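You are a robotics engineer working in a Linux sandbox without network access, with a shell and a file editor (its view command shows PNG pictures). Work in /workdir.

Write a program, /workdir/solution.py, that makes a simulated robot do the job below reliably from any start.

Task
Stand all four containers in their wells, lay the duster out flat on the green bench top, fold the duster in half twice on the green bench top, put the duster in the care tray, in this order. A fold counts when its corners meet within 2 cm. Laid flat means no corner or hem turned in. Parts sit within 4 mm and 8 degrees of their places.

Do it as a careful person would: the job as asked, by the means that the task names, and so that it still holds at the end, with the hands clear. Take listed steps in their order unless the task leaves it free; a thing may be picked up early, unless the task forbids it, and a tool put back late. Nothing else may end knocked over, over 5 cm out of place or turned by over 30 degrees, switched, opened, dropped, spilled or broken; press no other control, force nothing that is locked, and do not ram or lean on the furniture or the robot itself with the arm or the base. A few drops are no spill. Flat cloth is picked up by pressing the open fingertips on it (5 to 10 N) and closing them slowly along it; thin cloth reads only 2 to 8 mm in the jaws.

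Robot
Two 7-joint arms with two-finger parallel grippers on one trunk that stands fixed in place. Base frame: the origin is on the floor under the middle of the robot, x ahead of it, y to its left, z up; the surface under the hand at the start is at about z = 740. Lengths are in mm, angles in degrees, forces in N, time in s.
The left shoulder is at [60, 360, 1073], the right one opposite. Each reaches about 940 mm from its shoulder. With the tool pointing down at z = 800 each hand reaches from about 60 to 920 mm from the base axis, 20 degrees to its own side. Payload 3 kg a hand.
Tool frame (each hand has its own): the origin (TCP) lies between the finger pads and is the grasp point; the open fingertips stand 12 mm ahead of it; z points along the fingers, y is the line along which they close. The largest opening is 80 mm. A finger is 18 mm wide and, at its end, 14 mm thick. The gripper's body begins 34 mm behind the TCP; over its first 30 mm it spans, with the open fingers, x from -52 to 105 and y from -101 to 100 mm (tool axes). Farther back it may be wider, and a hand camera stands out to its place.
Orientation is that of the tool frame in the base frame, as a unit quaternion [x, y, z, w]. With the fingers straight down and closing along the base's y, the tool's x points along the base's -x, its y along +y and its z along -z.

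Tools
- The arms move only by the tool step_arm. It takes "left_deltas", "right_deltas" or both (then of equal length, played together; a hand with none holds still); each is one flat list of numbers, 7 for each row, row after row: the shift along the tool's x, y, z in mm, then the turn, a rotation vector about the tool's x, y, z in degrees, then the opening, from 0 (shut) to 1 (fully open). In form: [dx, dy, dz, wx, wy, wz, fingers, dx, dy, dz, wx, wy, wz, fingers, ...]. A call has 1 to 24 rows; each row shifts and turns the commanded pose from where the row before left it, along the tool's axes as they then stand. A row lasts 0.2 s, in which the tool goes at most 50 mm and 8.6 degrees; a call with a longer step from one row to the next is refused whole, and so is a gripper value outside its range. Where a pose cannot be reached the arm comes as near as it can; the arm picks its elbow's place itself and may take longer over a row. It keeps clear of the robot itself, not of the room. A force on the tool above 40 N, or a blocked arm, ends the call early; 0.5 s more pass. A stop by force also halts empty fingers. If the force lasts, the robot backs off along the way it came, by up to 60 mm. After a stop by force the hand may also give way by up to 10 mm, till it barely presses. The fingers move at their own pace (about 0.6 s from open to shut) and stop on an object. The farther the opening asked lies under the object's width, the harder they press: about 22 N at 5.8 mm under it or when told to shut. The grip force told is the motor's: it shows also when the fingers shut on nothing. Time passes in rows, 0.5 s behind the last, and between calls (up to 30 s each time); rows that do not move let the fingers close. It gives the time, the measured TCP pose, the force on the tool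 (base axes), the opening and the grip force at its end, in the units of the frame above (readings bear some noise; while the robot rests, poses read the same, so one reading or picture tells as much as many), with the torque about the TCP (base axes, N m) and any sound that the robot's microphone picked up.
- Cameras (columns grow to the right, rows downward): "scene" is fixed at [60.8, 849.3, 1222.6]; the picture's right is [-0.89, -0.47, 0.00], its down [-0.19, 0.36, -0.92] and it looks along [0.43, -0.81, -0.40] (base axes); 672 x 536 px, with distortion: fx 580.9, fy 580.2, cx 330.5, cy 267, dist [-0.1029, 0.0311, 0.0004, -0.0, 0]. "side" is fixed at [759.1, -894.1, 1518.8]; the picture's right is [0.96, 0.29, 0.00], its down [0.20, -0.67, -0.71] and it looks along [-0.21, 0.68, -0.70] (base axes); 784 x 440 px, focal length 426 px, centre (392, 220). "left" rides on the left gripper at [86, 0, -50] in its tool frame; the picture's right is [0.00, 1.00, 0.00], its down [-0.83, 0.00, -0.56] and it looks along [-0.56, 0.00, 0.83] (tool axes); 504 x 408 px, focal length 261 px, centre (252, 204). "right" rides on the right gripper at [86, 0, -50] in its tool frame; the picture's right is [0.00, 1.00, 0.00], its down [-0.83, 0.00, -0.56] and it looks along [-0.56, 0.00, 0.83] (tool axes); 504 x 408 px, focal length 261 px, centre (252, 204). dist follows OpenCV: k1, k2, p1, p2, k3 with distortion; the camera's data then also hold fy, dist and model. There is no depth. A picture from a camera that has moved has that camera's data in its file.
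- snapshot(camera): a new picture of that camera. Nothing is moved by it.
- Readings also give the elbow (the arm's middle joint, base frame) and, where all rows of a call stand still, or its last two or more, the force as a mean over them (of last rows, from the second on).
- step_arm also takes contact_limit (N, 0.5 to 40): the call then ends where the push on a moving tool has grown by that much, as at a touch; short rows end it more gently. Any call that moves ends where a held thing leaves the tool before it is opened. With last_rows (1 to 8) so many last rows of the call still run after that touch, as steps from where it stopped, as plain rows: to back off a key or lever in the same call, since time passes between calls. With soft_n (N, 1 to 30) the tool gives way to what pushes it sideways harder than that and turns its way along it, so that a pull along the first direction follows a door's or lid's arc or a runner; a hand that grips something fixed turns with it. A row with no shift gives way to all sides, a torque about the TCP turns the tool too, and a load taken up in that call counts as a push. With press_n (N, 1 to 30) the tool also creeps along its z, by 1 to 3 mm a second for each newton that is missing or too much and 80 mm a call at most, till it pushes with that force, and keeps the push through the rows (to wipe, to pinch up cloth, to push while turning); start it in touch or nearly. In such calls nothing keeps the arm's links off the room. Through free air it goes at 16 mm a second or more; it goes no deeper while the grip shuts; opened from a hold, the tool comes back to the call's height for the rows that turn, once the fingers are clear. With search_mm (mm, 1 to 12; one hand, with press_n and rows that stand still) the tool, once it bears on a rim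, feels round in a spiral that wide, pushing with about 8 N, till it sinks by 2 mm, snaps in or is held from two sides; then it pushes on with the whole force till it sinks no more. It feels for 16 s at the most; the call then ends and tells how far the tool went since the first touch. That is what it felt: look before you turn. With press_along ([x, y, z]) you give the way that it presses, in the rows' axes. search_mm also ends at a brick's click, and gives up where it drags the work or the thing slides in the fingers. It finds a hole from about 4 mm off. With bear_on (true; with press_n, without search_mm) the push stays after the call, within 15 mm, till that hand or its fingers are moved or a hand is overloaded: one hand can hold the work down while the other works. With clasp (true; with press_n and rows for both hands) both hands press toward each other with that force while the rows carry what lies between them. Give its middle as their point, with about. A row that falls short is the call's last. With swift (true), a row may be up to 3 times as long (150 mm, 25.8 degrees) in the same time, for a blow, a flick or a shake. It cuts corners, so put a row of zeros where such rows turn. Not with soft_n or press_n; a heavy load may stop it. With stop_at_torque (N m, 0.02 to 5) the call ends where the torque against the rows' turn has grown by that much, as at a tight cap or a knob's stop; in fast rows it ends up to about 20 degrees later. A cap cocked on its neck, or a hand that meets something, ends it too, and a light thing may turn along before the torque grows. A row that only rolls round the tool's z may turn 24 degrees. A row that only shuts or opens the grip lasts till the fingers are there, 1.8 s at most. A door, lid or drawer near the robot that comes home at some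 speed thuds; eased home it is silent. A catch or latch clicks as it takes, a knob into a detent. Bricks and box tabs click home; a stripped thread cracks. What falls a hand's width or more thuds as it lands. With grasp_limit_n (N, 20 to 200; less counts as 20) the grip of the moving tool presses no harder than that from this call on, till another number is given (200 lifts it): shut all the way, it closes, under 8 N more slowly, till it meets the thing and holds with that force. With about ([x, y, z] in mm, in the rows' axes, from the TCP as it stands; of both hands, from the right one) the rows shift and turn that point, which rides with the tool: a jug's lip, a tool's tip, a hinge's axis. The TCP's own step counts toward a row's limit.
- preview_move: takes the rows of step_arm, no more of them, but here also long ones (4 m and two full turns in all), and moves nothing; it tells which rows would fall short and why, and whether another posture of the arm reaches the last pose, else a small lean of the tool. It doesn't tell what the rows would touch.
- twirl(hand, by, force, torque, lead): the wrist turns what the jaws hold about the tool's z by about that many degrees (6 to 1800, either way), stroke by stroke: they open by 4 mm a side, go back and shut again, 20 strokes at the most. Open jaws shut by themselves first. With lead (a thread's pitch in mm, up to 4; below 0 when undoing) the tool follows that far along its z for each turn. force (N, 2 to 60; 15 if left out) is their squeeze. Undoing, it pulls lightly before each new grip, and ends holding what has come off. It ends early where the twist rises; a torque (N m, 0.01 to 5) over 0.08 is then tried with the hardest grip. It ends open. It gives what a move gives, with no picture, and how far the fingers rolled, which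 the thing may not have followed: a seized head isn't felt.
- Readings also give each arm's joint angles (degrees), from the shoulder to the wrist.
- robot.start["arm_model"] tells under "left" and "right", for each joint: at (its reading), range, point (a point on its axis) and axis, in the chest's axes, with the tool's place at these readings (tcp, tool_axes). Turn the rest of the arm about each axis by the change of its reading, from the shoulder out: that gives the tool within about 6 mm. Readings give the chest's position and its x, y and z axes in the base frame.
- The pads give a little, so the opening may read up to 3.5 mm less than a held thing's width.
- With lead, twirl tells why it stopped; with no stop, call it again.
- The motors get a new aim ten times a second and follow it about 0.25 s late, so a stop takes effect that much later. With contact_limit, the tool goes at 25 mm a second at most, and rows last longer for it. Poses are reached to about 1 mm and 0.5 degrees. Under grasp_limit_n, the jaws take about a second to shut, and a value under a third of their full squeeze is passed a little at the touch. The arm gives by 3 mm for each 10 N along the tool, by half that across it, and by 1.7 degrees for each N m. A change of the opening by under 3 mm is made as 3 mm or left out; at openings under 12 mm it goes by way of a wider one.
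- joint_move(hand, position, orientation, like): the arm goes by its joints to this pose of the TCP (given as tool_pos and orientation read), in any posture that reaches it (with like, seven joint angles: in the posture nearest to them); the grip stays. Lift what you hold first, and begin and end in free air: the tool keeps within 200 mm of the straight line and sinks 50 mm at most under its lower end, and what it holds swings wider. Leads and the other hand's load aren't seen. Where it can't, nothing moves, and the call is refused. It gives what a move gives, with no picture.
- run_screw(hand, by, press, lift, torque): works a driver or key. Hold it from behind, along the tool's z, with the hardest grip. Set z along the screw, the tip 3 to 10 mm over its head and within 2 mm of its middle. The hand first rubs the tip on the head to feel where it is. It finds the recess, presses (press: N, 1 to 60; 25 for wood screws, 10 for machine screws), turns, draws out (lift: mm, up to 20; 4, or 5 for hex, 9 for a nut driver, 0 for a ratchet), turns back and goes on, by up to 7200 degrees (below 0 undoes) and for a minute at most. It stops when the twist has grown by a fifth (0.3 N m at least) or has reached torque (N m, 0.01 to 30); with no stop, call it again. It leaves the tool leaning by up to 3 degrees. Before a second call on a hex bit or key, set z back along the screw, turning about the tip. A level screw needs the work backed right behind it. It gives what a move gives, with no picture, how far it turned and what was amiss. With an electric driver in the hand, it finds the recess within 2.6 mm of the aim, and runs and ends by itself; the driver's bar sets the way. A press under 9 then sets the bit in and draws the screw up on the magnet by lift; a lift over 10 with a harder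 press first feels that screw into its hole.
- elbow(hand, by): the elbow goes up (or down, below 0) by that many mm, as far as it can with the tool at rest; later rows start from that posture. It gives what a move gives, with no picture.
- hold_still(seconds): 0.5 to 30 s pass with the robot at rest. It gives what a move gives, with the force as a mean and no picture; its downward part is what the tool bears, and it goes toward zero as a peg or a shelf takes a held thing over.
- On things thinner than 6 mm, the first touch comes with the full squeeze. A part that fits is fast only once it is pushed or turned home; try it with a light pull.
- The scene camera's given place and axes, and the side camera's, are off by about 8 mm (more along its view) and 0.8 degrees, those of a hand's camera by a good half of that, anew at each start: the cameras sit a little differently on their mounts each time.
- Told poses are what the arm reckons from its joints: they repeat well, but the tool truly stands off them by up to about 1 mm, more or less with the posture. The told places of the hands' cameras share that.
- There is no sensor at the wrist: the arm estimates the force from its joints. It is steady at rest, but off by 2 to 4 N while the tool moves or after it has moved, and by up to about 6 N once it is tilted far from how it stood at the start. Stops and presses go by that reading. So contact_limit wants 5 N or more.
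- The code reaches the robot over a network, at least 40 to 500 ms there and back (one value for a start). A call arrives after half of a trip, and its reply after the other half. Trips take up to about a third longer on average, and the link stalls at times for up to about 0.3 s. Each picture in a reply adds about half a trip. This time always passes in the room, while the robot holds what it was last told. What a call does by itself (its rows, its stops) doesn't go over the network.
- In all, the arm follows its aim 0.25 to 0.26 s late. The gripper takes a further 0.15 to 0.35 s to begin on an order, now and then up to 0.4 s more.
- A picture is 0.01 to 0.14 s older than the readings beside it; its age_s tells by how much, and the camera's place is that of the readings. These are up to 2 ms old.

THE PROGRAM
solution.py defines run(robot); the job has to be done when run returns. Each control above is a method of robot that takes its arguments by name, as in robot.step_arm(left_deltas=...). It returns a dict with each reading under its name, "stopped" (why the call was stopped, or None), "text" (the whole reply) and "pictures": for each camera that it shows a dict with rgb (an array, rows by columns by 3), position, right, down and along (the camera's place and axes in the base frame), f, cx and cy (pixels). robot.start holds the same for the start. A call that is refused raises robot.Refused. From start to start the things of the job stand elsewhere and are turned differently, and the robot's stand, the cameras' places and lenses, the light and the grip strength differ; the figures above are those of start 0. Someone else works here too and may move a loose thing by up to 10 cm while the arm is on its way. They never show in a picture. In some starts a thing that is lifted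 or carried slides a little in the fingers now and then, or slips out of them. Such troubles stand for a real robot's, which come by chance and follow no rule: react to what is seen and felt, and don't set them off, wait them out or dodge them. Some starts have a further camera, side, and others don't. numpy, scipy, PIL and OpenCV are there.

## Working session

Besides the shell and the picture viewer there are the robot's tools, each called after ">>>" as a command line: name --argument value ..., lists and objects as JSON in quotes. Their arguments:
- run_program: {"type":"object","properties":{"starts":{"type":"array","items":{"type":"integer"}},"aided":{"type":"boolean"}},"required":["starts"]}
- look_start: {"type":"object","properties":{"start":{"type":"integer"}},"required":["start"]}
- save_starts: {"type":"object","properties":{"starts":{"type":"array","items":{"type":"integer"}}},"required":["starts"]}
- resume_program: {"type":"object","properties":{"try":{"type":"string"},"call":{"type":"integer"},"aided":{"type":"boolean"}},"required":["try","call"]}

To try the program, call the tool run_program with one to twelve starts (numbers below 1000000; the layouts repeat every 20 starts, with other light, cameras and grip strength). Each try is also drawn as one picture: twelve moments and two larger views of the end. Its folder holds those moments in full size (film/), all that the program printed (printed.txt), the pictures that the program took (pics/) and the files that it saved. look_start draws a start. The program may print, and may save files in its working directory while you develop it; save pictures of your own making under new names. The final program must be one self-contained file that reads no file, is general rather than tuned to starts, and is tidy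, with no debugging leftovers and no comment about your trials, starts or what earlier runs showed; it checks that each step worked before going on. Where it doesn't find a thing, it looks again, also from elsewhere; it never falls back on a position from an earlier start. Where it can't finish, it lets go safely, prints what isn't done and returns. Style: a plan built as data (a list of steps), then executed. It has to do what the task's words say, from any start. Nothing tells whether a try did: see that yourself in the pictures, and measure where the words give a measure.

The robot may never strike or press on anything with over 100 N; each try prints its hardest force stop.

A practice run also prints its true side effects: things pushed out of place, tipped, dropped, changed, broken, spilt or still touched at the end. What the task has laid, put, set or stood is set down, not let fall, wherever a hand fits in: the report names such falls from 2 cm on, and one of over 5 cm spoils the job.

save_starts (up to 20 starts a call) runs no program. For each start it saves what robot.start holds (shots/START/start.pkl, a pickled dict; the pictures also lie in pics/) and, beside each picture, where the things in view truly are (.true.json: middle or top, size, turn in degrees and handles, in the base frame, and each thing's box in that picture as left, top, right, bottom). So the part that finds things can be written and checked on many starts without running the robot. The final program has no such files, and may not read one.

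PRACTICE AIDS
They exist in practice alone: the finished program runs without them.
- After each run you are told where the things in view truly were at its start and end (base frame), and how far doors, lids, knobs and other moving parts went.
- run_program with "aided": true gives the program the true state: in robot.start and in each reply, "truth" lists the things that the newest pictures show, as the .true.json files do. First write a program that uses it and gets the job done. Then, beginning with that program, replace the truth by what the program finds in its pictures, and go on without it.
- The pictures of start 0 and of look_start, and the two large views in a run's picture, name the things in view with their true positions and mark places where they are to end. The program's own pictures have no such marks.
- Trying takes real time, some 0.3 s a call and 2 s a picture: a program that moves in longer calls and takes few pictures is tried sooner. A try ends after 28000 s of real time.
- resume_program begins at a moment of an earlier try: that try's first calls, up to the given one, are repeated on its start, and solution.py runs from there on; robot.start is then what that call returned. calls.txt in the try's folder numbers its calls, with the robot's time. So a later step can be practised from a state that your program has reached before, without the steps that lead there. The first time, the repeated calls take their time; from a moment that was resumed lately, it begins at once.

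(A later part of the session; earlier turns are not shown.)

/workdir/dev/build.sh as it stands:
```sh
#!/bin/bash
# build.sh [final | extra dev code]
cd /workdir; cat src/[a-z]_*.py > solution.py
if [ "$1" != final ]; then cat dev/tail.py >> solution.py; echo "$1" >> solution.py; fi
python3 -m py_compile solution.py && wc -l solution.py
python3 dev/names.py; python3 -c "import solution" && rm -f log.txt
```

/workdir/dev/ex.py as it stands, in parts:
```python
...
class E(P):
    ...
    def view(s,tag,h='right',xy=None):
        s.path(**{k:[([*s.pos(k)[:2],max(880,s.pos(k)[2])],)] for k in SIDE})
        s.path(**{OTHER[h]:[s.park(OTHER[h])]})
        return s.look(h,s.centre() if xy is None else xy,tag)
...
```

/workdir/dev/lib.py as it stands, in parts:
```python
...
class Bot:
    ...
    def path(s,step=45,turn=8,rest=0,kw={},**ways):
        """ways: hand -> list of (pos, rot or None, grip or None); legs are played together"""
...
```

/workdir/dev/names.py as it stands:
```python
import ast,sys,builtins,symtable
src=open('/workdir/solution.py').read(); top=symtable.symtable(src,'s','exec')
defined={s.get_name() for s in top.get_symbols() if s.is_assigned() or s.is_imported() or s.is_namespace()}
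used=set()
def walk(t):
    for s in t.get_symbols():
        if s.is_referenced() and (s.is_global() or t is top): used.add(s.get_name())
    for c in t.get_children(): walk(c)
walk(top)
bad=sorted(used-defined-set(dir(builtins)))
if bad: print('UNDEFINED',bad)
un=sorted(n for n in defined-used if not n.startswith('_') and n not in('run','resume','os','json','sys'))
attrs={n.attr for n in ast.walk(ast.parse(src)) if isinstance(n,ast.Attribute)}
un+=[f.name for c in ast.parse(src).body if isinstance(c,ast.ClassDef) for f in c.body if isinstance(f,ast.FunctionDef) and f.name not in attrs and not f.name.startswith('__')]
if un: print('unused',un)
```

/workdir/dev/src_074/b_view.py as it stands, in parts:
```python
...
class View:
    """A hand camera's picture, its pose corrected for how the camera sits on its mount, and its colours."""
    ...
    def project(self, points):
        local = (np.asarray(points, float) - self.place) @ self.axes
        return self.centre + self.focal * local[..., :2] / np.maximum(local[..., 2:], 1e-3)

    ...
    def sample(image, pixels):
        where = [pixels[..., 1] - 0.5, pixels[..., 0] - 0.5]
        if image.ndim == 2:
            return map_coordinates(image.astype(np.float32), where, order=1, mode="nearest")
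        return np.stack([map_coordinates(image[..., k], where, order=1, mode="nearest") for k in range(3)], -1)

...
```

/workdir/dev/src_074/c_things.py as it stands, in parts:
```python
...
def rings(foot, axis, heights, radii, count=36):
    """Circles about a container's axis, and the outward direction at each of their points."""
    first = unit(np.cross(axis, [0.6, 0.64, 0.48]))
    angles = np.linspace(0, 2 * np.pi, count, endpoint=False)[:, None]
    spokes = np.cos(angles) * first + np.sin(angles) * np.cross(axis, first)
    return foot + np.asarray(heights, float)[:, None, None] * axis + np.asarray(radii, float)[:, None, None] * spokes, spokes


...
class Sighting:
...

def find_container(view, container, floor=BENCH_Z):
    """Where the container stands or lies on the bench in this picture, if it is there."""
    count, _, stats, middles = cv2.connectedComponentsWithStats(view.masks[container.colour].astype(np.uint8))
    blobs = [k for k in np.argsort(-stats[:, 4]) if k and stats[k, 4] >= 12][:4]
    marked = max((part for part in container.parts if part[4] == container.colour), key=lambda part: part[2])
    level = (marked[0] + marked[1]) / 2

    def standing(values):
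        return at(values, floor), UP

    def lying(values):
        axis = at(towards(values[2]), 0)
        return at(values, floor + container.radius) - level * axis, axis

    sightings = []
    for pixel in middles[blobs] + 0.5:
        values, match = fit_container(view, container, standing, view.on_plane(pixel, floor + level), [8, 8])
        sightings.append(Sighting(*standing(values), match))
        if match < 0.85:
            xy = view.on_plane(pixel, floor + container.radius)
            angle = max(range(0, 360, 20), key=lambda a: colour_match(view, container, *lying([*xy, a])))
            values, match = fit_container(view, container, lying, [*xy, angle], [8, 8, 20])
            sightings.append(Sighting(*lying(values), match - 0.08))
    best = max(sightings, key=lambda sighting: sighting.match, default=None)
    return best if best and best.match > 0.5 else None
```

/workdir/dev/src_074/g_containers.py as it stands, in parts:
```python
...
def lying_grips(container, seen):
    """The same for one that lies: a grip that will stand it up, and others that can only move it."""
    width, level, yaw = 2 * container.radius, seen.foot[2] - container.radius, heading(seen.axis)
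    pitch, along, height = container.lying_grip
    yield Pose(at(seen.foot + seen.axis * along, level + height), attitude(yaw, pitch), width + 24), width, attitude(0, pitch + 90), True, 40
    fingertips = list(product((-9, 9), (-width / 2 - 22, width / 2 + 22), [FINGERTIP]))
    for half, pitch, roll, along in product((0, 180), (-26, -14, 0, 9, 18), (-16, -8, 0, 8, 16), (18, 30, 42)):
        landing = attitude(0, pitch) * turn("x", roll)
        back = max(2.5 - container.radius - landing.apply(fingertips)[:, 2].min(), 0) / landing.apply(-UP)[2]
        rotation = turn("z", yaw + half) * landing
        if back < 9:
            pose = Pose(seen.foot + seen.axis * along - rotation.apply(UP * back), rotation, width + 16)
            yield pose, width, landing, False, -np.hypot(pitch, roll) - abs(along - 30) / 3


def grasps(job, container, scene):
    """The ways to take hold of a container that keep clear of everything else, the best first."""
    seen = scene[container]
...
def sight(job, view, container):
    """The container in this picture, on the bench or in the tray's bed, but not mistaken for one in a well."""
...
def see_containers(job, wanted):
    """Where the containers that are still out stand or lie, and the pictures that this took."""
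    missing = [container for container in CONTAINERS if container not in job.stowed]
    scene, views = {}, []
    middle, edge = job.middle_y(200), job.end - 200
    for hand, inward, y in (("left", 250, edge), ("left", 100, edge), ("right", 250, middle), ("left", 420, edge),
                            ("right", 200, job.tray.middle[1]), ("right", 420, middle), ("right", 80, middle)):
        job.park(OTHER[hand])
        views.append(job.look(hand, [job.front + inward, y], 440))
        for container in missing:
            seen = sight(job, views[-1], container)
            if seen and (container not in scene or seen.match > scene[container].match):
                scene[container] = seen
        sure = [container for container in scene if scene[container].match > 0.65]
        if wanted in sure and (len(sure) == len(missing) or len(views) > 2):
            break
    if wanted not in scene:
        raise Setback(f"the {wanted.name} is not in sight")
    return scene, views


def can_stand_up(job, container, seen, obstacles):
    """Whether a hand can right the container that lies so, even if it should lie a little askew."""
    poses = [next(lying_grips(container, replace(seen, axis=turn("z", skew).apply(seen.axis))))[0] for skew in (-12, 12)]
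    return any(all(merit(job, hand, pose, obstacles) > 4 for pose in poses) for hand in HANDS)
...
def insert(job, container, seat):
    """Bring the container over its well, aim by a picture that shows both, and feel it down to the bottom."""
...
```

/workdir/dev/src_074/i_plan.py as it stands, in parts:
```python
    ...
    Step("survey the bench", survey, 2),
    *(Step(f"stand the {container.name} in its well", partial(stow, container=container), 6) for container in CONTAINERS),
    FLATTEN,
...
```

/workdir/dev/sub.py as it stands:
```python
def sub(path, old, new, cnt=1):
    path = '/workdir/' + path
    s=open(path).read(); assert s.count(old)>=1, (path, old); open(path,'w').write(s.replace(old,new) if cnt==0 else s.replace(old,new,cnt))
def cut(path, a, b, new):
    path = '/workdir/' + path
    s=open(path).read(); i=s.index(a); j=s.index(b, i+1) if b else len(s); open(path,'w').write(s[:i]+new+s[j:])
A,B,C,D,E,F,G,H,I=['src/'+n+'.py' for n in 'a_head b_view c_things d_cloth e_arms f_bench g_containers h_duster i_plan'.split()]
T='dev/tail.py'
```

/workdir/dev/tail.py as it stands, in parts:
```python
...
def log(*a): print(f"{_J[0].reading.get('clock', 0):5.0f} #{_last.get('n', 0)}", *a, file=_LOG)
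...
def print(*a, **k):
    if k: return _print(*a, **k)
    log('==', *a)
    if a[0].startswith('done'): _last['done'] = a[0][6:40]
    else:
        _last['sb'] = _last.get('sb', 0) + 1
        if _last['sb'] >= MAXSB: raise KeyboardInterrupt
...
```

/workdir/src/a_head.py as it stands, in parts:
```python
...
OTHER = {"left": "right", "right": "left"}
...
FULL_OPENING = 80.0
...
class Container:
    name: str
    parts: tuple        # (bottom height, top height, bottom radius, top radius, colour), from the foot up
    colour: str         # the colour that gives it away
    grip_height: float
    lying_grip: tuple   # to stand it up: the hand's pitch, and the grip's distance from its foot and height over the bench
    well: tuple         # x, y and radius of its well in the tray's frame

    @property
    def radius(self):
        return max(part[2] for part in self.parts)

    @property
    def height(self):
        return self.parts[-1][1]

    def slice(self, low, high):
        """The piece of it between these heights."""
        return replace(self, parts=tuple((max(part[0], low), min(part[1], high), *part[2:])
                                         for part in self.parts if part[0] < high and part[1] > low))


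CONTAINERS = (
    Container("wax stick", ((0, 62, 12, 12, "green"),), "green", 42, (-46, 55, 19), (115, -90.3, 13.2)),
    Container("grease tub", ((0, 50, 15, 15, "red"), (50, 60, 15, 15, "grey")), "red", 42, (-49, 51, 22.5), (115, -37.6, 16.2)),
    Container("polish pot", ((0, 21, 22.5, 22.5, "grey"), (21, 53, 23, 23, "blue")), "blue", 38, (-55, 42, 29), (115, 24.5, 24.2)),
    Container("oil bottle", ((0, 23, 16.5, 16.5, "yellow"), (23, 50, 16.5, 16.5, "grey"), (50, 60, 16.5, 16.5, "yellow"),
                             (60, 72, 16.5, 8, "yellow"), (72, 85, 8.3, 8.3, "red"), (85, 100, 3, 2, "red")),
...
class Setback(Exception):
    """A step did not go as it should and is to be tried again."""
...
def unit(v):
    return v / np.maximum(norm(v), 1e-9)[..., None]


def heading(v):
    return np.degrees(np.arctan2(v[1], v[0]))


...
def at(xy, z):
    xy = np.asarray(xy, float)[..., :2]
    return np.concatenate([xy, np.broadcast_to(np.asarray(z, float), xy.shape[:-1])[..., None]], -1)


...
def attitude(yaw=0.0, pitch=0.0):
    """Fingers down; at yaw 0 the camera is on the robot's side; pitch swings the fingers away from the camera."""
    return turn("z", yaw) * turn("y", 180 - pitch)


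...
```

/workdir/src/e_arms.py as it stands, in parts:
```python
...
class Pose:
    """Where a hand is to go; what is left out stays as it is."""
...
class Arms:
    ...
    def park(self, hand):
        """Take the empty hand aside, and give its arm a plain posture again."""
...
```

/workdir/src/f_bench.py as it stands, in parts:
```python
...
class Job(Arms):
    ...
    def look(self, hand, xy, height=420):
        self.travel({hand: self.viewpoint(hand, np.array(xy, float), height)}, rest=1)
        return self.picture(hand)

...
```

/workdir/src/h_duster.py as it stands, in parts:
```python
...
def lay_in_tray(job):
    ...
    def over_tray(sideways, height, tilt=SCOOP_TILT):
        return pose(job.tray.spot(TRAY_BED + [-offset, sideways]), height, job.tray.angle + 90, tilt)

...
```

```bash
cd /workdir; for s in 11 12 3 10; do echo == $s; grep -E "FAIL|REACH|STOP|scoop|c2|c6|lay" runs/077_start$s/log.txt | sed -E 's/l \[ ?[0-9]+\. +5[0-9]+\. .*\] r /r /' | cut -c1-220; done
```

```text
== 11
   57 #34   scooped [0.0]
   57 #34 OK scoop r [238.  91. 762.] q [ 18  42  50 133 -88  47  47] el [ 280. -225. 1273.]
   62 #37 OK c2 r [324. -25. 865.] q [-31  19  67 153 -83   9 -36] el [ 214. -365. 1361.]
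   71 #41 OK c6 r [ 373. -455.  788.] q [-103   33   62  160  -53   23 -170] el [  84. -576. 1316.]
  101 #52   scooped [0.0]
  101 #52 OK scoop r [237. 150. 762.] q [ 27  45  46 123 -82  49  42] el [ 267. -186. 1256.]
  106 #55 OK c2 r [324.  35. 865.] q [-18  25  62 145 -80  15 -35] el [ 243. -342. 1343.]
  116 #59 OK c6 r [ 374. -455.  788.] q [-103   34   62  160  -53   23 -170] el [  84. -578. 1315.]
  133 #66 OK lay0 l [440. 172. 939.] q [ 24  -9   2 150   1  38 -64] el [  90.  343. 1398.] r [ 437. -111.  941.] q [ 26  -5   7 146   1  39 -57] el [ 106. -326. 1395.]
  136 #67 OK lay1 l [ 204.  143. 1035.] q [ 36 -34   4 156  23  86 -58] el [ -33.  419. 1381.] r [ 204. -144. 1036.] q [ 35 -34   5 156  23  87 -59] el [ -34. -416. 1381.]
  139 #68 OK lay2 l [439. 142. 869.] q [ 26   4   4 150   0  27 -60] el [ 151.  310. 1383.] r [ 439. -143.  870.] q [ 25   4   5 150   0  27 -60] el [ 150. -311. 1383.]
  142 #69 OK lay3 l [ 203.  176. 1035.] q [ 33 -39   3 159  20  89 -61] el [ -54.  429. 1371.] r [ 204. -174. 1035.] q [ 32 -38   4 158  20  89 -62] el [ -53. -425. 1372.]
  145 #70 OK lay4 l [439. 175. 869.] q [ 23   2   3 152  -1  26 -64] el [ 144.  320. 1386.] r [ 439. -176.  870.] q [ 22   2   4 152   0  26 -64] el [ 143. -321. 1386.]
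== 12
   50 #33   scooped [0.0]
   50 #33 OK scoop r [289.  90. 762.] q [ 15  42  47 130 -88  44  40] el [ 288. -236. 1272.]
   55 #36 OK c2 r [375. -25. 866.] q [-31  24  64 148 -76  12 -49] el [ 238. -382. 1346.]
   63 #40 OK c6 r [ 425. -454.  788.] q [-104   52   67  150  -68   39 -158] el [  67. -641. 1239.]
   91 #51   scooped [0.0]
   91 #51 OK scoop r [288. 150. 761.] q [ 24  46  44 120 -82  47  38] el [ 282. -199. 1250.]
   96 #54 OK c2 r [375.  35. 865.] q [-19  30  60 140 -77  17 -44] el [ 266. -356. 1326.]
  105 #58 OK c6 r [ 426. -454.  788.] q [-104   52   66  150  -67   39 -158] el [  69. -640. 1241.]
  122 #65 OK lay0 l [490. 172. 939.] q [ 32  -1  -8 142   0  40 -66] el [ 129.  331. 1391.] r [ 489. -112.  939.] q [ 24   2   6 137   0  40 -60] el [ 144. -313. 1385.]
  125 #66 OK lay1 l [ 254.  143. 1034.] q [ 42 -35  -2 156  13  76 -55] el [ -21.  437. 1380.] r [ 254. -142. 1035.] q [ 32 -34   7 155  17  77 -59] el [ -40. -410. 1380.]
  128 #67 OK lay2 l [489. 143. 869.] q [ 34  10  -6 141   2  30 -65] el [ 177.  294. 1371.] r [ 490. -142.  870.] q [ 23   9   4 141  -1  29 -62] el [ 181. -303. 1371.]
  131 #68 OK lay3 l [ 255.  174. 1035.] q [ 40 -38  -4 158  10  78 -57] el [ -37.  449. 1372.] r [ 255. -174. 1036.] q [ 29 -38   6 157  15  80 -62] el [ -58. -416. 1372.]
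  134 #69 OK lay4 l [490. 175. 870.] q [ 32   8  -9 144   2  28 -68] el [ 171.  305. 1375.] r [ 489. -175.  870.] q [ 20   8   3 144  -1  29 -66] el [ 175. -313. 1375.]
== 3
   62 #33   scooped [0.0]
   62 #33 OK scoop r [338.  90. 762.] q [ 13  43  45 126 -88  43  35] el [ 299. -246. 1264.]
   68 #36 OK c2 r [424. -24. 865.] q [-32  31  62 142 -73  16 -57] el [ 266. -403. 1323.]
   77 #40 OK c6 r [ 474. -406.  788.] q [ -90   53   64  144  -66   37 -151] el [ 132. -634. 1235.]
  109 #51   scooped [0.0]
  109 #51 OK scoop r [338. 151. 762.] q [ 16  51  48 116 -86  50  32] el [ 311. -222. 1229.]
  114 #54 OK c2 r [424.  36. 864.] q [-26  42  65 134 -80  26 -50] el [ 305. -394. 1286.]
  124 #58 OK c6 r [ 475. -406.  788.] q [ -92   56   66  144  -68   40 -150] el [ 127. -643. 1221.]
  144 #65 OK lay0 l [539. 173. 938.] q [ 28   6  -7 133   1  42 -70] el [ 164.  316. 1380.] r [ 539. -112.  940.] q [ 23   9   4 128   0  43 -62] el [ 177. -304. 1373.]
  147 #66 OK lay1 l [ 303.  172. 1034.] q [ 35 -38   0 158   5  67 -57] el [ -44.  433. 1374.] r [ 304. -115. 1036.] q [ 31 -30  10 152  12  65 -56] el [ -24. -393. 1387.]
  150 #67 OK lay2 l [539. 170. 871.] q [ 28  14  -6 135   3  31 -70] el [ 200.  296. 1361.] r [ 539. -112.  869.] q [ 22  17   5 130  -2  34 -62] el [ 216. -289. 1351.]
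  153 #68 OK lay3 l [ 305.  206. 1035.] q [ 32 -41  -2 160   3  69 -61] el [ -63.  441. 1365.] r [ 304. -145. 1034.] q [ 30 -34   8 155  10  66 -58] el [ -41. -405. 1380.]
  157 #69 OK lay4 l [538. 204. 870.] q [ 26  12  -8 137   3  31 -74] el [ 198.  305. 1364.] r [ 539. -146.  869.] q [ 21  15   3 133  -1  32 -66] el [ 210. -298. 1357.]
== 10
   48 #33   scooped [0.0]
   48 #33 OK scoop r [490.  90. 762.] q [ 28  42  18 112 -67  27  11] el [ 287. -212. 1256.]
   53 #36 OK c2 r [576. -25. 865.] q [-20  39  49 122 -48  20 -88] el [ 307. -384. 1286.]
   60 #40 OK c6 r [ 624. -405.  788.] q [ -65   56   56  118  -48   41 -161] el [ 243. -592. 1213.]
   89 #51   scooped [0.0]
   89 #51 OK scoop r [489. 150. 762.] q [ 38  46  13 102 -56  29   5] el [ 271. -170. 1235.]
   94 #54 OK c2 r [575.  35. 864.] q [ -8  40  43 116 -43  22 -87] el [ 314. -338. 1277.]
  102 #58 OK c6 r [ 624. -405.  788.] q [ -63   53   54  118  -45   40 -163] el [ 247. -582. 1223.]
  120 #65 OK lay0 l [690. 171. 942.] q [ 22  27  -5 101   3  52 -75] el [ 263.  288. 1319.] r [ 691. -112.  941.] q [ 20  30   1  96   0  54 -68] el [ 274. -278. 1306.]
  123 #66 OK lay1 l [ 456.  174. 1035.] q [ 26 -17  -1 142   0  54 -64] el [  50.  366. 1399.] r [ 455. -113. 1036.] q [ 25 -12   7 137   2  54 -59] el [  71. -344. 1399.]
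  126 #67 OK lay2 l [690. 172. 869.] q [ 21  33  -5 102   4  45 -76] el [ 289.  280. 1292.] r [ 690. -112.  868.] q [ 21  36   1  97  -1  47 -68] el [ 297. -269. 1278.]
  129 #68 OK lay3 l [ 456.  205. 1036.] q [ 24 -19  -2 144  -1  54 -68] el [  40.  372. 1399.] r [ 455. -146. 1035.] q [ 24 -14   5 140   1  54 -63] el [  59. -353. 1400.]
  132 #69 OK lay4 l [691. 206. 870.] q [ 19  32  -6 104   5  44 -79] el [ 287.  290. 1297.] r [ 691. -144.  869.] q [ 19  35   0 100   0  45 -71] el [ 294. -280. 1286.]
```

```bash
cd /workdir; sed -i 's/height, job.tray.angle + 90, tilt)/height, job.tray.angle + 83, tilt)/' src/h_duster.py; grep -c "sight wax stick.*LYING" runs/*/log.txt | grep -v ":0" | tail -30; grep -h -E "wax|setback" runs/073_start0/log.txt runs/072_start0/log.txt runs/071_start0/log.txt 2>/dev/null | cut -c1-170 | head -70
```

```text
runs/063_start0/log.txt:3
runs/063_start8/log.txt:3
runs/066_start8/log.txt:21
runs/071_start0/log.txt:15
runs/071_start1/log.txt:4
   44 #28   sight wax stick [620.  289.5 740. ]  0.94 T [619.0, 290.0, 771.0] 
   47 #30   sight wax stick [619.3 288.4 740. ]  0.93 T [619.0, 290.0, 771.0] 
   47 #30 pick wax stick left [620.  289.5 782. ] yaw -30 lean 0 True merit 20
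   50 #32   sight wax stick [619.2 288.  740. ]  0.92 T [619.0, 290.0, 771.0] 
   76 #46   sight wax stick [558.1  58.5 740. ]  0.93 T [558.0, 61.0, 771.0] 
   78 #48   sight wax stick [558.7  58.7 740. ]  0.95 T [558.0, 61.0, 771.0] 
   78 #48 pick wax stick right [558.7  58.7 782. ] yaw 30 lean 0 True merit 33
   86 #51   sight wax stick [557.9  60.6 740. ]  0.92 T [558.0, 61.0, 771.0] 
  100 #57 == setback in 'stand the wax stick in its well': stopped in row 11 (right hand): the held thing left the tool; the commanded pose is now the measured one
  107 #61   sight wax stick none [602.0, -288.0, 760.0]
  110 #63   sight wax stick none [602.0, -288.0, 760.0]
  118 #66   sight wax stick [ 583.1 -294.9  760. ] LYING 10 0.70 T [602.0, -288.0, 760.0] 90
  118 #66 pick wax stick right [ 612.7 -289.8  762.5] yaw 10 lean 0 False merit 25
  122 #68   sight wax stick [ 572.3 -291.5  760. ] LYING 8 0.79 T [602.0, -288.0, 760.0] 90
  131 #72 == setback in 'stand the wax stick in its well': stopped in row 4 (right hand): the held thing left the tool; the commanded pose is now the measured one
  140 #76   sight wax stick none [610.0, -287.0, 760.0]
  143 #78   sight wax stick none [610.0, -287.0, 760.0]
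  150 #81   sight wax stick [ 580.6 -297.9  760. ] LYING 18 0.71 T [610.0, -287.0, 760.0] 90
  150 #81 pick wax stick right [ 609.1 -288.5  762.5] yaw 18 lean 0 False merit 24
  154 #83   sight wax stick [ 579.2 -295.8  760. ] LYING 17 0.77 T [610.0, -287.0, 760.0] 90
  185 #97   sight wax stick [575.   27.7 752. ] LYING 119 0.78 T [560.0, 57.0, 752.0] 90
  187 #99   sight wax stick [575.3  27.5 752. ] LYING 119 0.79 T [560.0, 57.0, 752.0] 90
  187 #99 pick wax stick right [549.   75.8 759. ] yaw 119 lean 46 True merit 56
  196 #102   sight wax stick [576.3  26.1 752. ] LYING 120 0.81 T [560.0, 57.0, 752.0] 90
  205 #106 == setback in 'stand the wax stick in its well': stopped in row 4 (right hand): the held thing left the tool; the commanded pose is now the measured one
  215 #110   sight wax stick [562.8  51.6 752. ] LYING 123 0.79 T [546.0, 80.0, 752.0] 90
  218 #112   sight wax stick [562.6  51.7 752. ] LYING 123 0.79 T [546.0, 80.0, 752.0] 90
  218 #112 pick wax stick right [546.3  76.9 754.5] yaw -57 lean 0 False merit 30
  229 #116   sight wax stick [561.3  53.  752. ] LYING 122 0.80 T [546.0, 80.0, 752.0] 90
  268 #132   sight wax stick [510.4 -27.2 752. ] LYING 0 0.78 T [542.0, -25.0, 752.0] 90
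  271 #134   sight wax stick [514.5 -28.3 752. ] LYING 0 0.77 T [542.0, -25.0, 752.0] 90
  271 #134 pick wax stick right [565.4 -27.2 759. ] yaw 0 lean 46 True merit 57
  278 #137   sight wax stick [511.9 -26.2 752. ] LYING 1 0.82 T [542.0, -25.0, 752.0] 90
  317 #152   sight wax stick [558.6  59.3 740. ]  0.95 T [559.0, 61.0, 771.0] 
  320 #154   sight wax stick [559.2  59.  740. ]  0.94 T [559.0, 61.0, 771.0] 
  320 #154 pick wax stick right [558.6  59.3 782. ] yaw 30 lean 0 True merit 33
  328 #157   sight wax stick [556.1  60.5 740. ]  0.93 T [559.0, 61.0, 771.0] 
  341 #163 == setback in 'stand the wax stick in its well': stopped in row 10 (right hand): the held thing left the tool; the commanded pose is now the measured one
  349 #167   sight wax stick none [643.0, -290.0, 760.0]
  352 #169   sight wax stick none [643.0, -290.0, 760.0]
  361 #173   sight wax stick [ 638.7 -282.   748. ]  0.70 T [643.0, -290.0, 760.0] 90
  361 #173 pick wax stick right [ 638.7 -282.   790. ] yaw 30 lean 0 True merit 23
  365 #175   sight wax stick [ 642.3 -322.1  760. ] LYING 90 0.78 T [643.0, -290.0, 760.0] 90
  365 #175 == setback in 'stand the wax stick in its well': the wax stick is not where it was
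  376 #180   sight wax stick none [643.0, -290.0, 760.0]
  378 #182   sight wax stick none [643.0, -290.0, 760.0]
  386 #185   sight wax stick [ 638.3 -281.6  748. ]  0.70 T [643.0, -290.0, 760.0] 90
  386 #185 pick wax stick right [ 638.3 -281.6  790. ] yaw 30 lean 0 True merit 22
  390 #187   sight wax stick [ 643.1 -321.7  760. ] LYING 91 0.78 T [643.0, -290.0, 760.0] 90
  390 #187 == setback in 'stand the wax stick in its well': the wax stick is not where it was
  395 #189 == not done: stand the wax stick in its well; stand the grease tub in its well; stand the polish pot in its well; stand the oil bottle in its well; lay the dus
```

```bash
cd /workdir; python3 - <<'EOF'
from PIL import Image
import numpy as np
ims=[]
for f in ['071_start0/s102','071_start0/s116','071_start0/s137','071_start0/s175','071_start0/s051','071_start0/s157','071_start0/s068','071_start0/s032']:
    im=Image.open(f'runs/{f}.png').convert('RGB'); a=np.array(im).astype(float)
    g=(a[...,1]>1.5*a[...,0])&(a[...,1]>1.4*a[...,2]); y,x=np.nonzero(g); cx,cy=int(np.median(x)),int(np.median(y))
    ims.append(im.crop((cx-60,cy-60,cx+60,cy+60)).resize((420,420),Image.BICUBIC))
M=Image.new('RGB',(1680,840))
for i,im in enumerate(ims): M.paste(im,(i%4*420,i//4*420))
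M.save('dev/v.png')
EOF
```

```text
(no output)
```

View /workdir/dev/v.png

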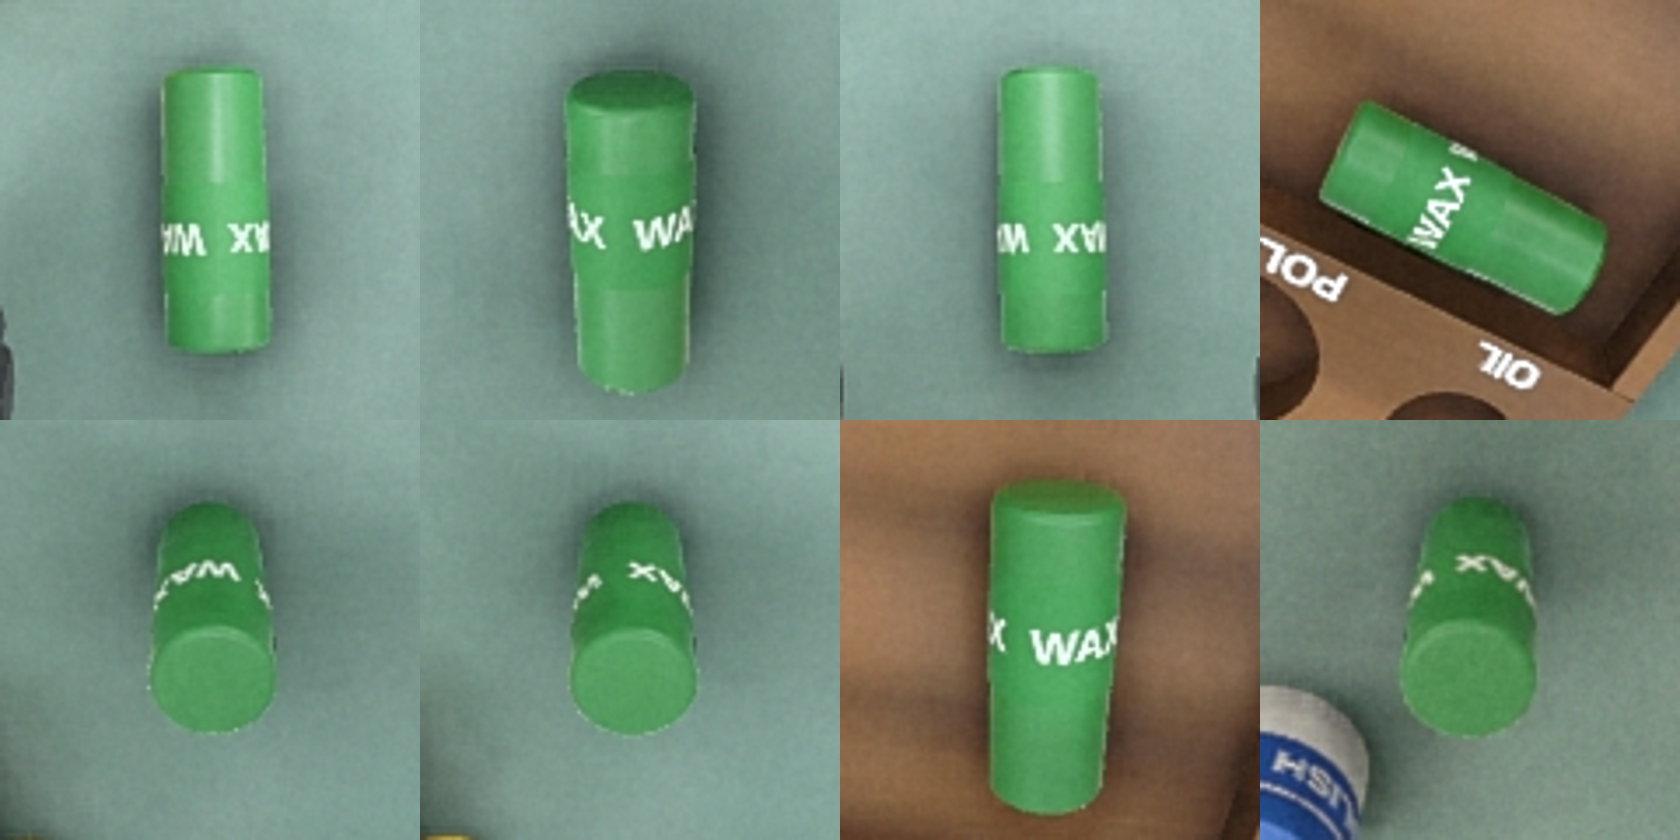

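```bash
cd /workdir; cat > dev/wax.py <<'EOF'
import pickle,sys,glob,re
from PIL import Image
src=''.join(open(f).read() for f in sorted(glob.glob('/workdir/src/[a-z]_*.py'))); exec(src)
def load(f):
    p,h,m,t,tr=pickle.load(open(f+'.pkl','rb')); p=dict(p,rgb=np.array(Image.open(f+'.png').convert('RGB'))); return View(p,m[h],t[h]),tr
def unwrap(view,seen,c):
    angles=np.radians(np.arange(-70,70.1,1.2)); hs=np.arange(41,21,-.25)
    to=view.place-seen.foot; to=unit(to-seen.axis*(to@seen.axis)); right=np.cross(seen.axis,to)
    P=seen.foot+hs[:,None,None]*seen.axis+c.radius*(np.cos(angles)[:,None]*to+np.sin(angles)[:,None]*right)
    return view.sample(view.rgb,view.project(P))
if __name__=='__main__':
    ims=[]
    for f in ['071_start0/s102','071_start0/s116','071_start0/s137','071_start0/s175','071_start0/s051','071_start0/s157','071_start0/s068','071_start0/s032']:
        v,tr=load('/workdir/runs/'+f); s=find_container(v,CONTAINERS[0],748 if f[-3:] in('175','068') else 740)
        ims.append(cv2.resize(unwrap(v,s,CONTAINERS[0]).clip(0,255).astype(np.uint8),None,fx=4,fy=4,interpolation=cv2.INTER_LINEAR))
    Image.fromarray(np.vstack([np.hstack(ims[:4]),np.hstack(ims[4:])])).save('/workdir/dev/v.png'); print(ims[0].shape)
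EOF
python3 dev/wax.py
```

```text
(320, 468, 3)
```

View /workdir/dev/v.png

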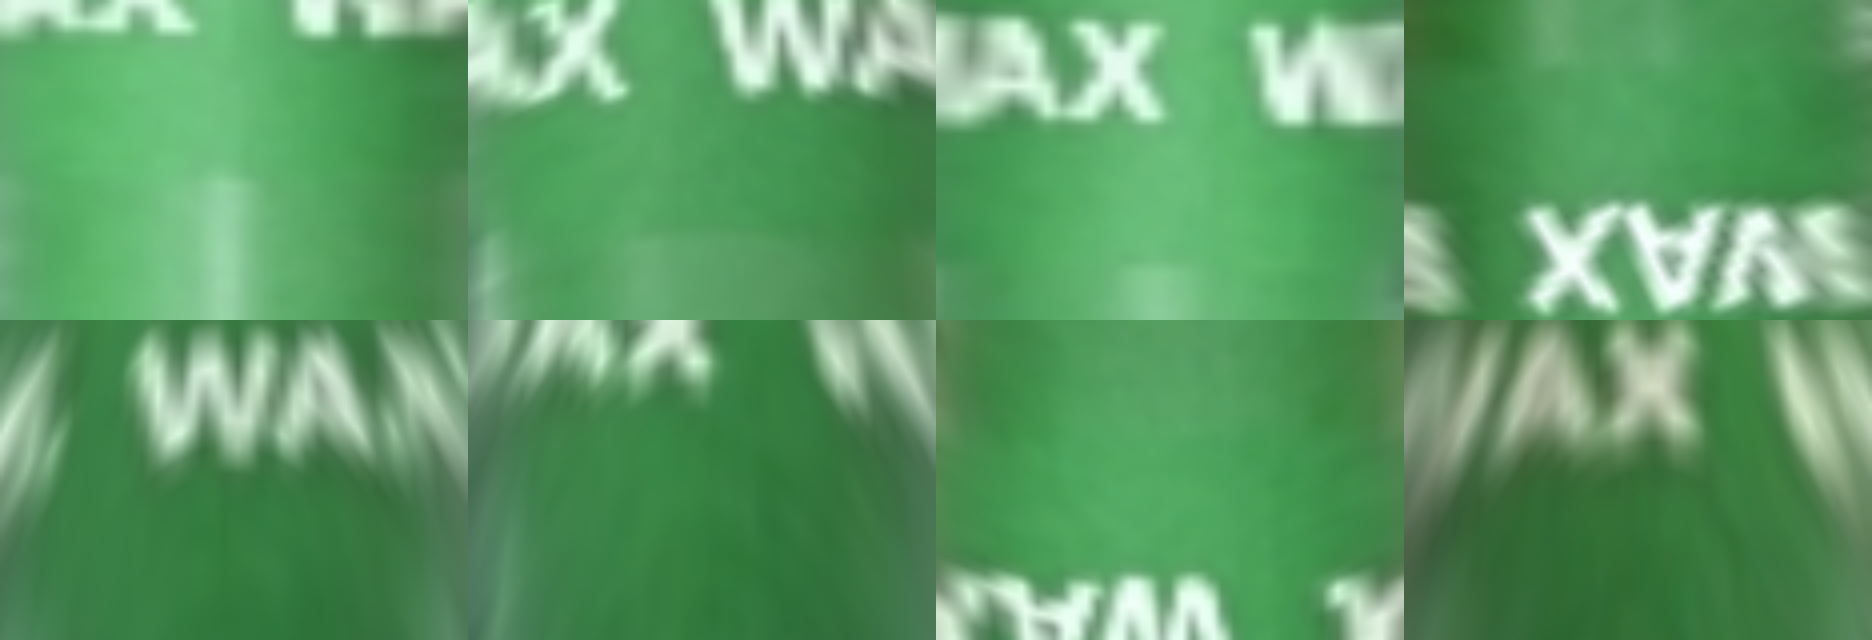

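```bash
cd /workdir; cat > /tmp/e2.py <<'EOF'
import sys; sys.path.insert(0,'/workdir/dev')
from sub import *
sub(A,'''    well: tuple         # x, y and radius of its well in the tray's frame
''','''    well: tuple         # x, y and radius of its well in the tray's frame
    lettering: float = None     # the height of its white lettering, where nothing else tells its top from its foot
''')
sub(A,"(115, -90.3, 13.2)),","(115, -90.3, 13.2), 39),")
sub(C,'''def find_container(view''','''def is_reversed(view, container, seen):
    """Whether the lettering shows at the wrong end."""
    def paleness(height):
        points, spokes = rings(seen.foot, seen.axis, height + np.arange(-3, 4), [container.radius] * 7)
        facing = np.sum(unit(view.place - points) * spokes, -1) > 0.5
        return view.sample(view.rgb, view.project(points[facing])).min(-1).std()

    return container.lettering is not None and paleness(container.lettering) < paleness(container.height - container.lettering)


def find_container(view''')
sub(C,'''    return best if best and best.match > 0.5 else None''','''    if best and not best.stands and is_reversed(view, container, best):
        best = Sighting(best.foot + best.axis * container.height, -best.axis, best.match)
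    return best if best and best.match > 0.5 else None''')
sub(C,'''    def paleness(height):''','''    def contrast(height):''')
sub(C,"paleness(container.lettering) < paleness(container.height - container.lettering)","contrast(container.lettering) < contrast(container.height - container.lettering)")
sub(G,'''            yield pose, width, landing, False, -np.hypot(pitch, roll) - abs(along - 30) / 3
''','''            yield pose, width, landing, False, -np.hypot(pitch, roll) - abs(along - 30) / 3
    middle = at(seen.foot + seen.axis * container.height / 2, level + max(container.radius, 15))
    for quarter in (90, -90) * (container.height < FULL_OPENING - 16):
        yield Pose(middle, attitude(yaw + quarter), container.height + 16), container.height, attitude(), False, -30
''')
sub(G,'''        raise Setback(f"the {wanted.name} is not in sight")
    return scene, views''','''        raise Setback(f"the {wanted.name} is not in sight")
    if scene[wanted].match < 0.8 or not scene[wanted].stands:
        middle = (scene[wanted].foot + scene[wanted].axis * wanted.height / 2)[:2]
        hand = "left" if middle[1] > 40 else "right"
        job.park(OTHER[hand])
        scene[wanted] = sight(job, job.look(hand, middle, 235), wanted) or scene[wanted]
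    return scene, views''')
sub(I,"partial(stow, container=container), 6)","partial(stow, container=container), 12)")
EOF
python3 /tmp/e2.py; cat > /tmp/t.py <<'EOF'
import sys; sys.path.insert(0,'/workdir/dev')
from wax import *
for run in ('071_start0','066_start8','071_start1'):
    for m in re.finditer(r'#(\d+)   sight wax stick \[.*LYING.*',open(f'/workdir/runs/{run}/log.txt').read()):
        try: v,tr=load(f'/workdir/runs/{run}/s{int(m[1]):03d}')
        except FileNotFoundError: continue
        fl=748 if '760. ]' in m[0] else 740
        s=find_container(v,CONTAINERS[0],fl)
        def contrast(height):
            points, spokes = rings(s.foot, s.axis, height + np.arange(-3, 4), [12] * 7)
            return v.sample(v.rgb, v.project(points[np.sum(unit(v.place - points) * spokes, -1) > 0.5])).min(-1).std()
        print(run,m[1],s.foot.round(),round(heading(s.axis)),'%.2f'%s.match,'%.0f %.0f'%(contrast(39),contrast(23)))
EOF
python3 /tmp/t.py; grep -h "sight .* T" runs/074_start*/log.txt | grep -v LYING | sed -E 's/.*sight ([a-z]+).*\] +([0-9.]+) T.*/\1 \2/' | awk '{n[$1]++; if($2<0.8)k[$1]++} END{for(i in n)print i,n[i],k[i]}'; dev/build.sh "LIMIT=1900; MAXSB=7"
```

```text
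071_start0 66 [ 583. -295.  760.] 10 0.70 23 18
071_start0 68 [ 634. -283.  760.] -172 0.79 57 9
071_start0 81 [ 639. -278.  760.] -162 0.71 37 26
071_start0 83 [ 638. -277.  760.] -163 0.77 53 8
071_start0 97 [575.  28. 752.] 119 0.78 34 21
071_start0 99 [575.  28. 752.] 119 0.79 35 13
071_start0 102 [576.  26. 752.] 120 0.81 44 24
071_start0 110 [563.  52. 752.] 123 0.79 36 24
071_start0 112 [563.  52. 752.] 123 0.79 32 15
071_start0 116 [561.  53. 752.] 122 0.80 50 9
071_start0 132 [510. -27. 752.] 0 0.78 36 28
071_start0 134 [514. -28. 752.] 0 0.77 38 24
071_start0 137 [512. -26. 752.] 1 0.82 51 18
071_start0 175 [ 642. -260.  760.] -90 0.78 60 14
071_start0 187 [ 642. -260.  760.] -89 0.78 57 14
066_start8 41 [714. 172. 752.] 118 0.76 36 15
066_start8 43 [714. 172. 752.] 119 0.78 38 15
066_start8 45 [714. 171. 752.] 118 0.78 49 16
066_start8 56 [532. -72. 752.] 88 0.81 28 16
066_start8 58 [532. -72. 752.] 88 0.82 30 11
066_start8 61 [531. -72. 752.] 90 0.83 55 20
066_start8 73 [589.  11. 752.] 91 0.82 29 15
066_start8 75 [588.  11. 752.] 86 0.82 32 11
066_start8 78 [587.  10. 752.] 90 0.82 48 16
066_start8 90 [512. -64. 752.] 58 0.81 28 12
066_start8 92 [514. -63. 752.] 62 0.81 31 13
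066_start8 95 [512. -64. 752.] 60 0.83 45 16
066_start8 107 [592.   9. 752.] 88 0.81 30 16
066_start8 109 [592.   9. 752.] 88 0.79 29 12
066_start8 112 [591.   9. 752.] 90 0.82 44 18
066_start8 124 [513. -64. 752.] 59 0.81 30 13
066_start8 126 [514. -63. 752.] 58 0.81 34 11
066_start8 129 [513. -64. 752.] 60 0.82 48 16
066_start8 142 [597.  15. 752.] 56 0.81 35 13
066_start8 144 [602.  11. 752.] 66 0.81 32 14
066_start8 146 [598.  16. 752.] 60 0.81 44 22
071_start1 40 [566. -39. 752.] -63 0.80 40 17
071_start1 43 [565. -38. 752.] -61 0.82 53 19
071_start1 57 [554. -19. 752.] -136 0.81 40 17
071_start1 60 [555. -14. 752.] -135 0.83 52 25
oil 72 48
wax 24 
polish 59 1
grease 38 6
1866 solution.py
```

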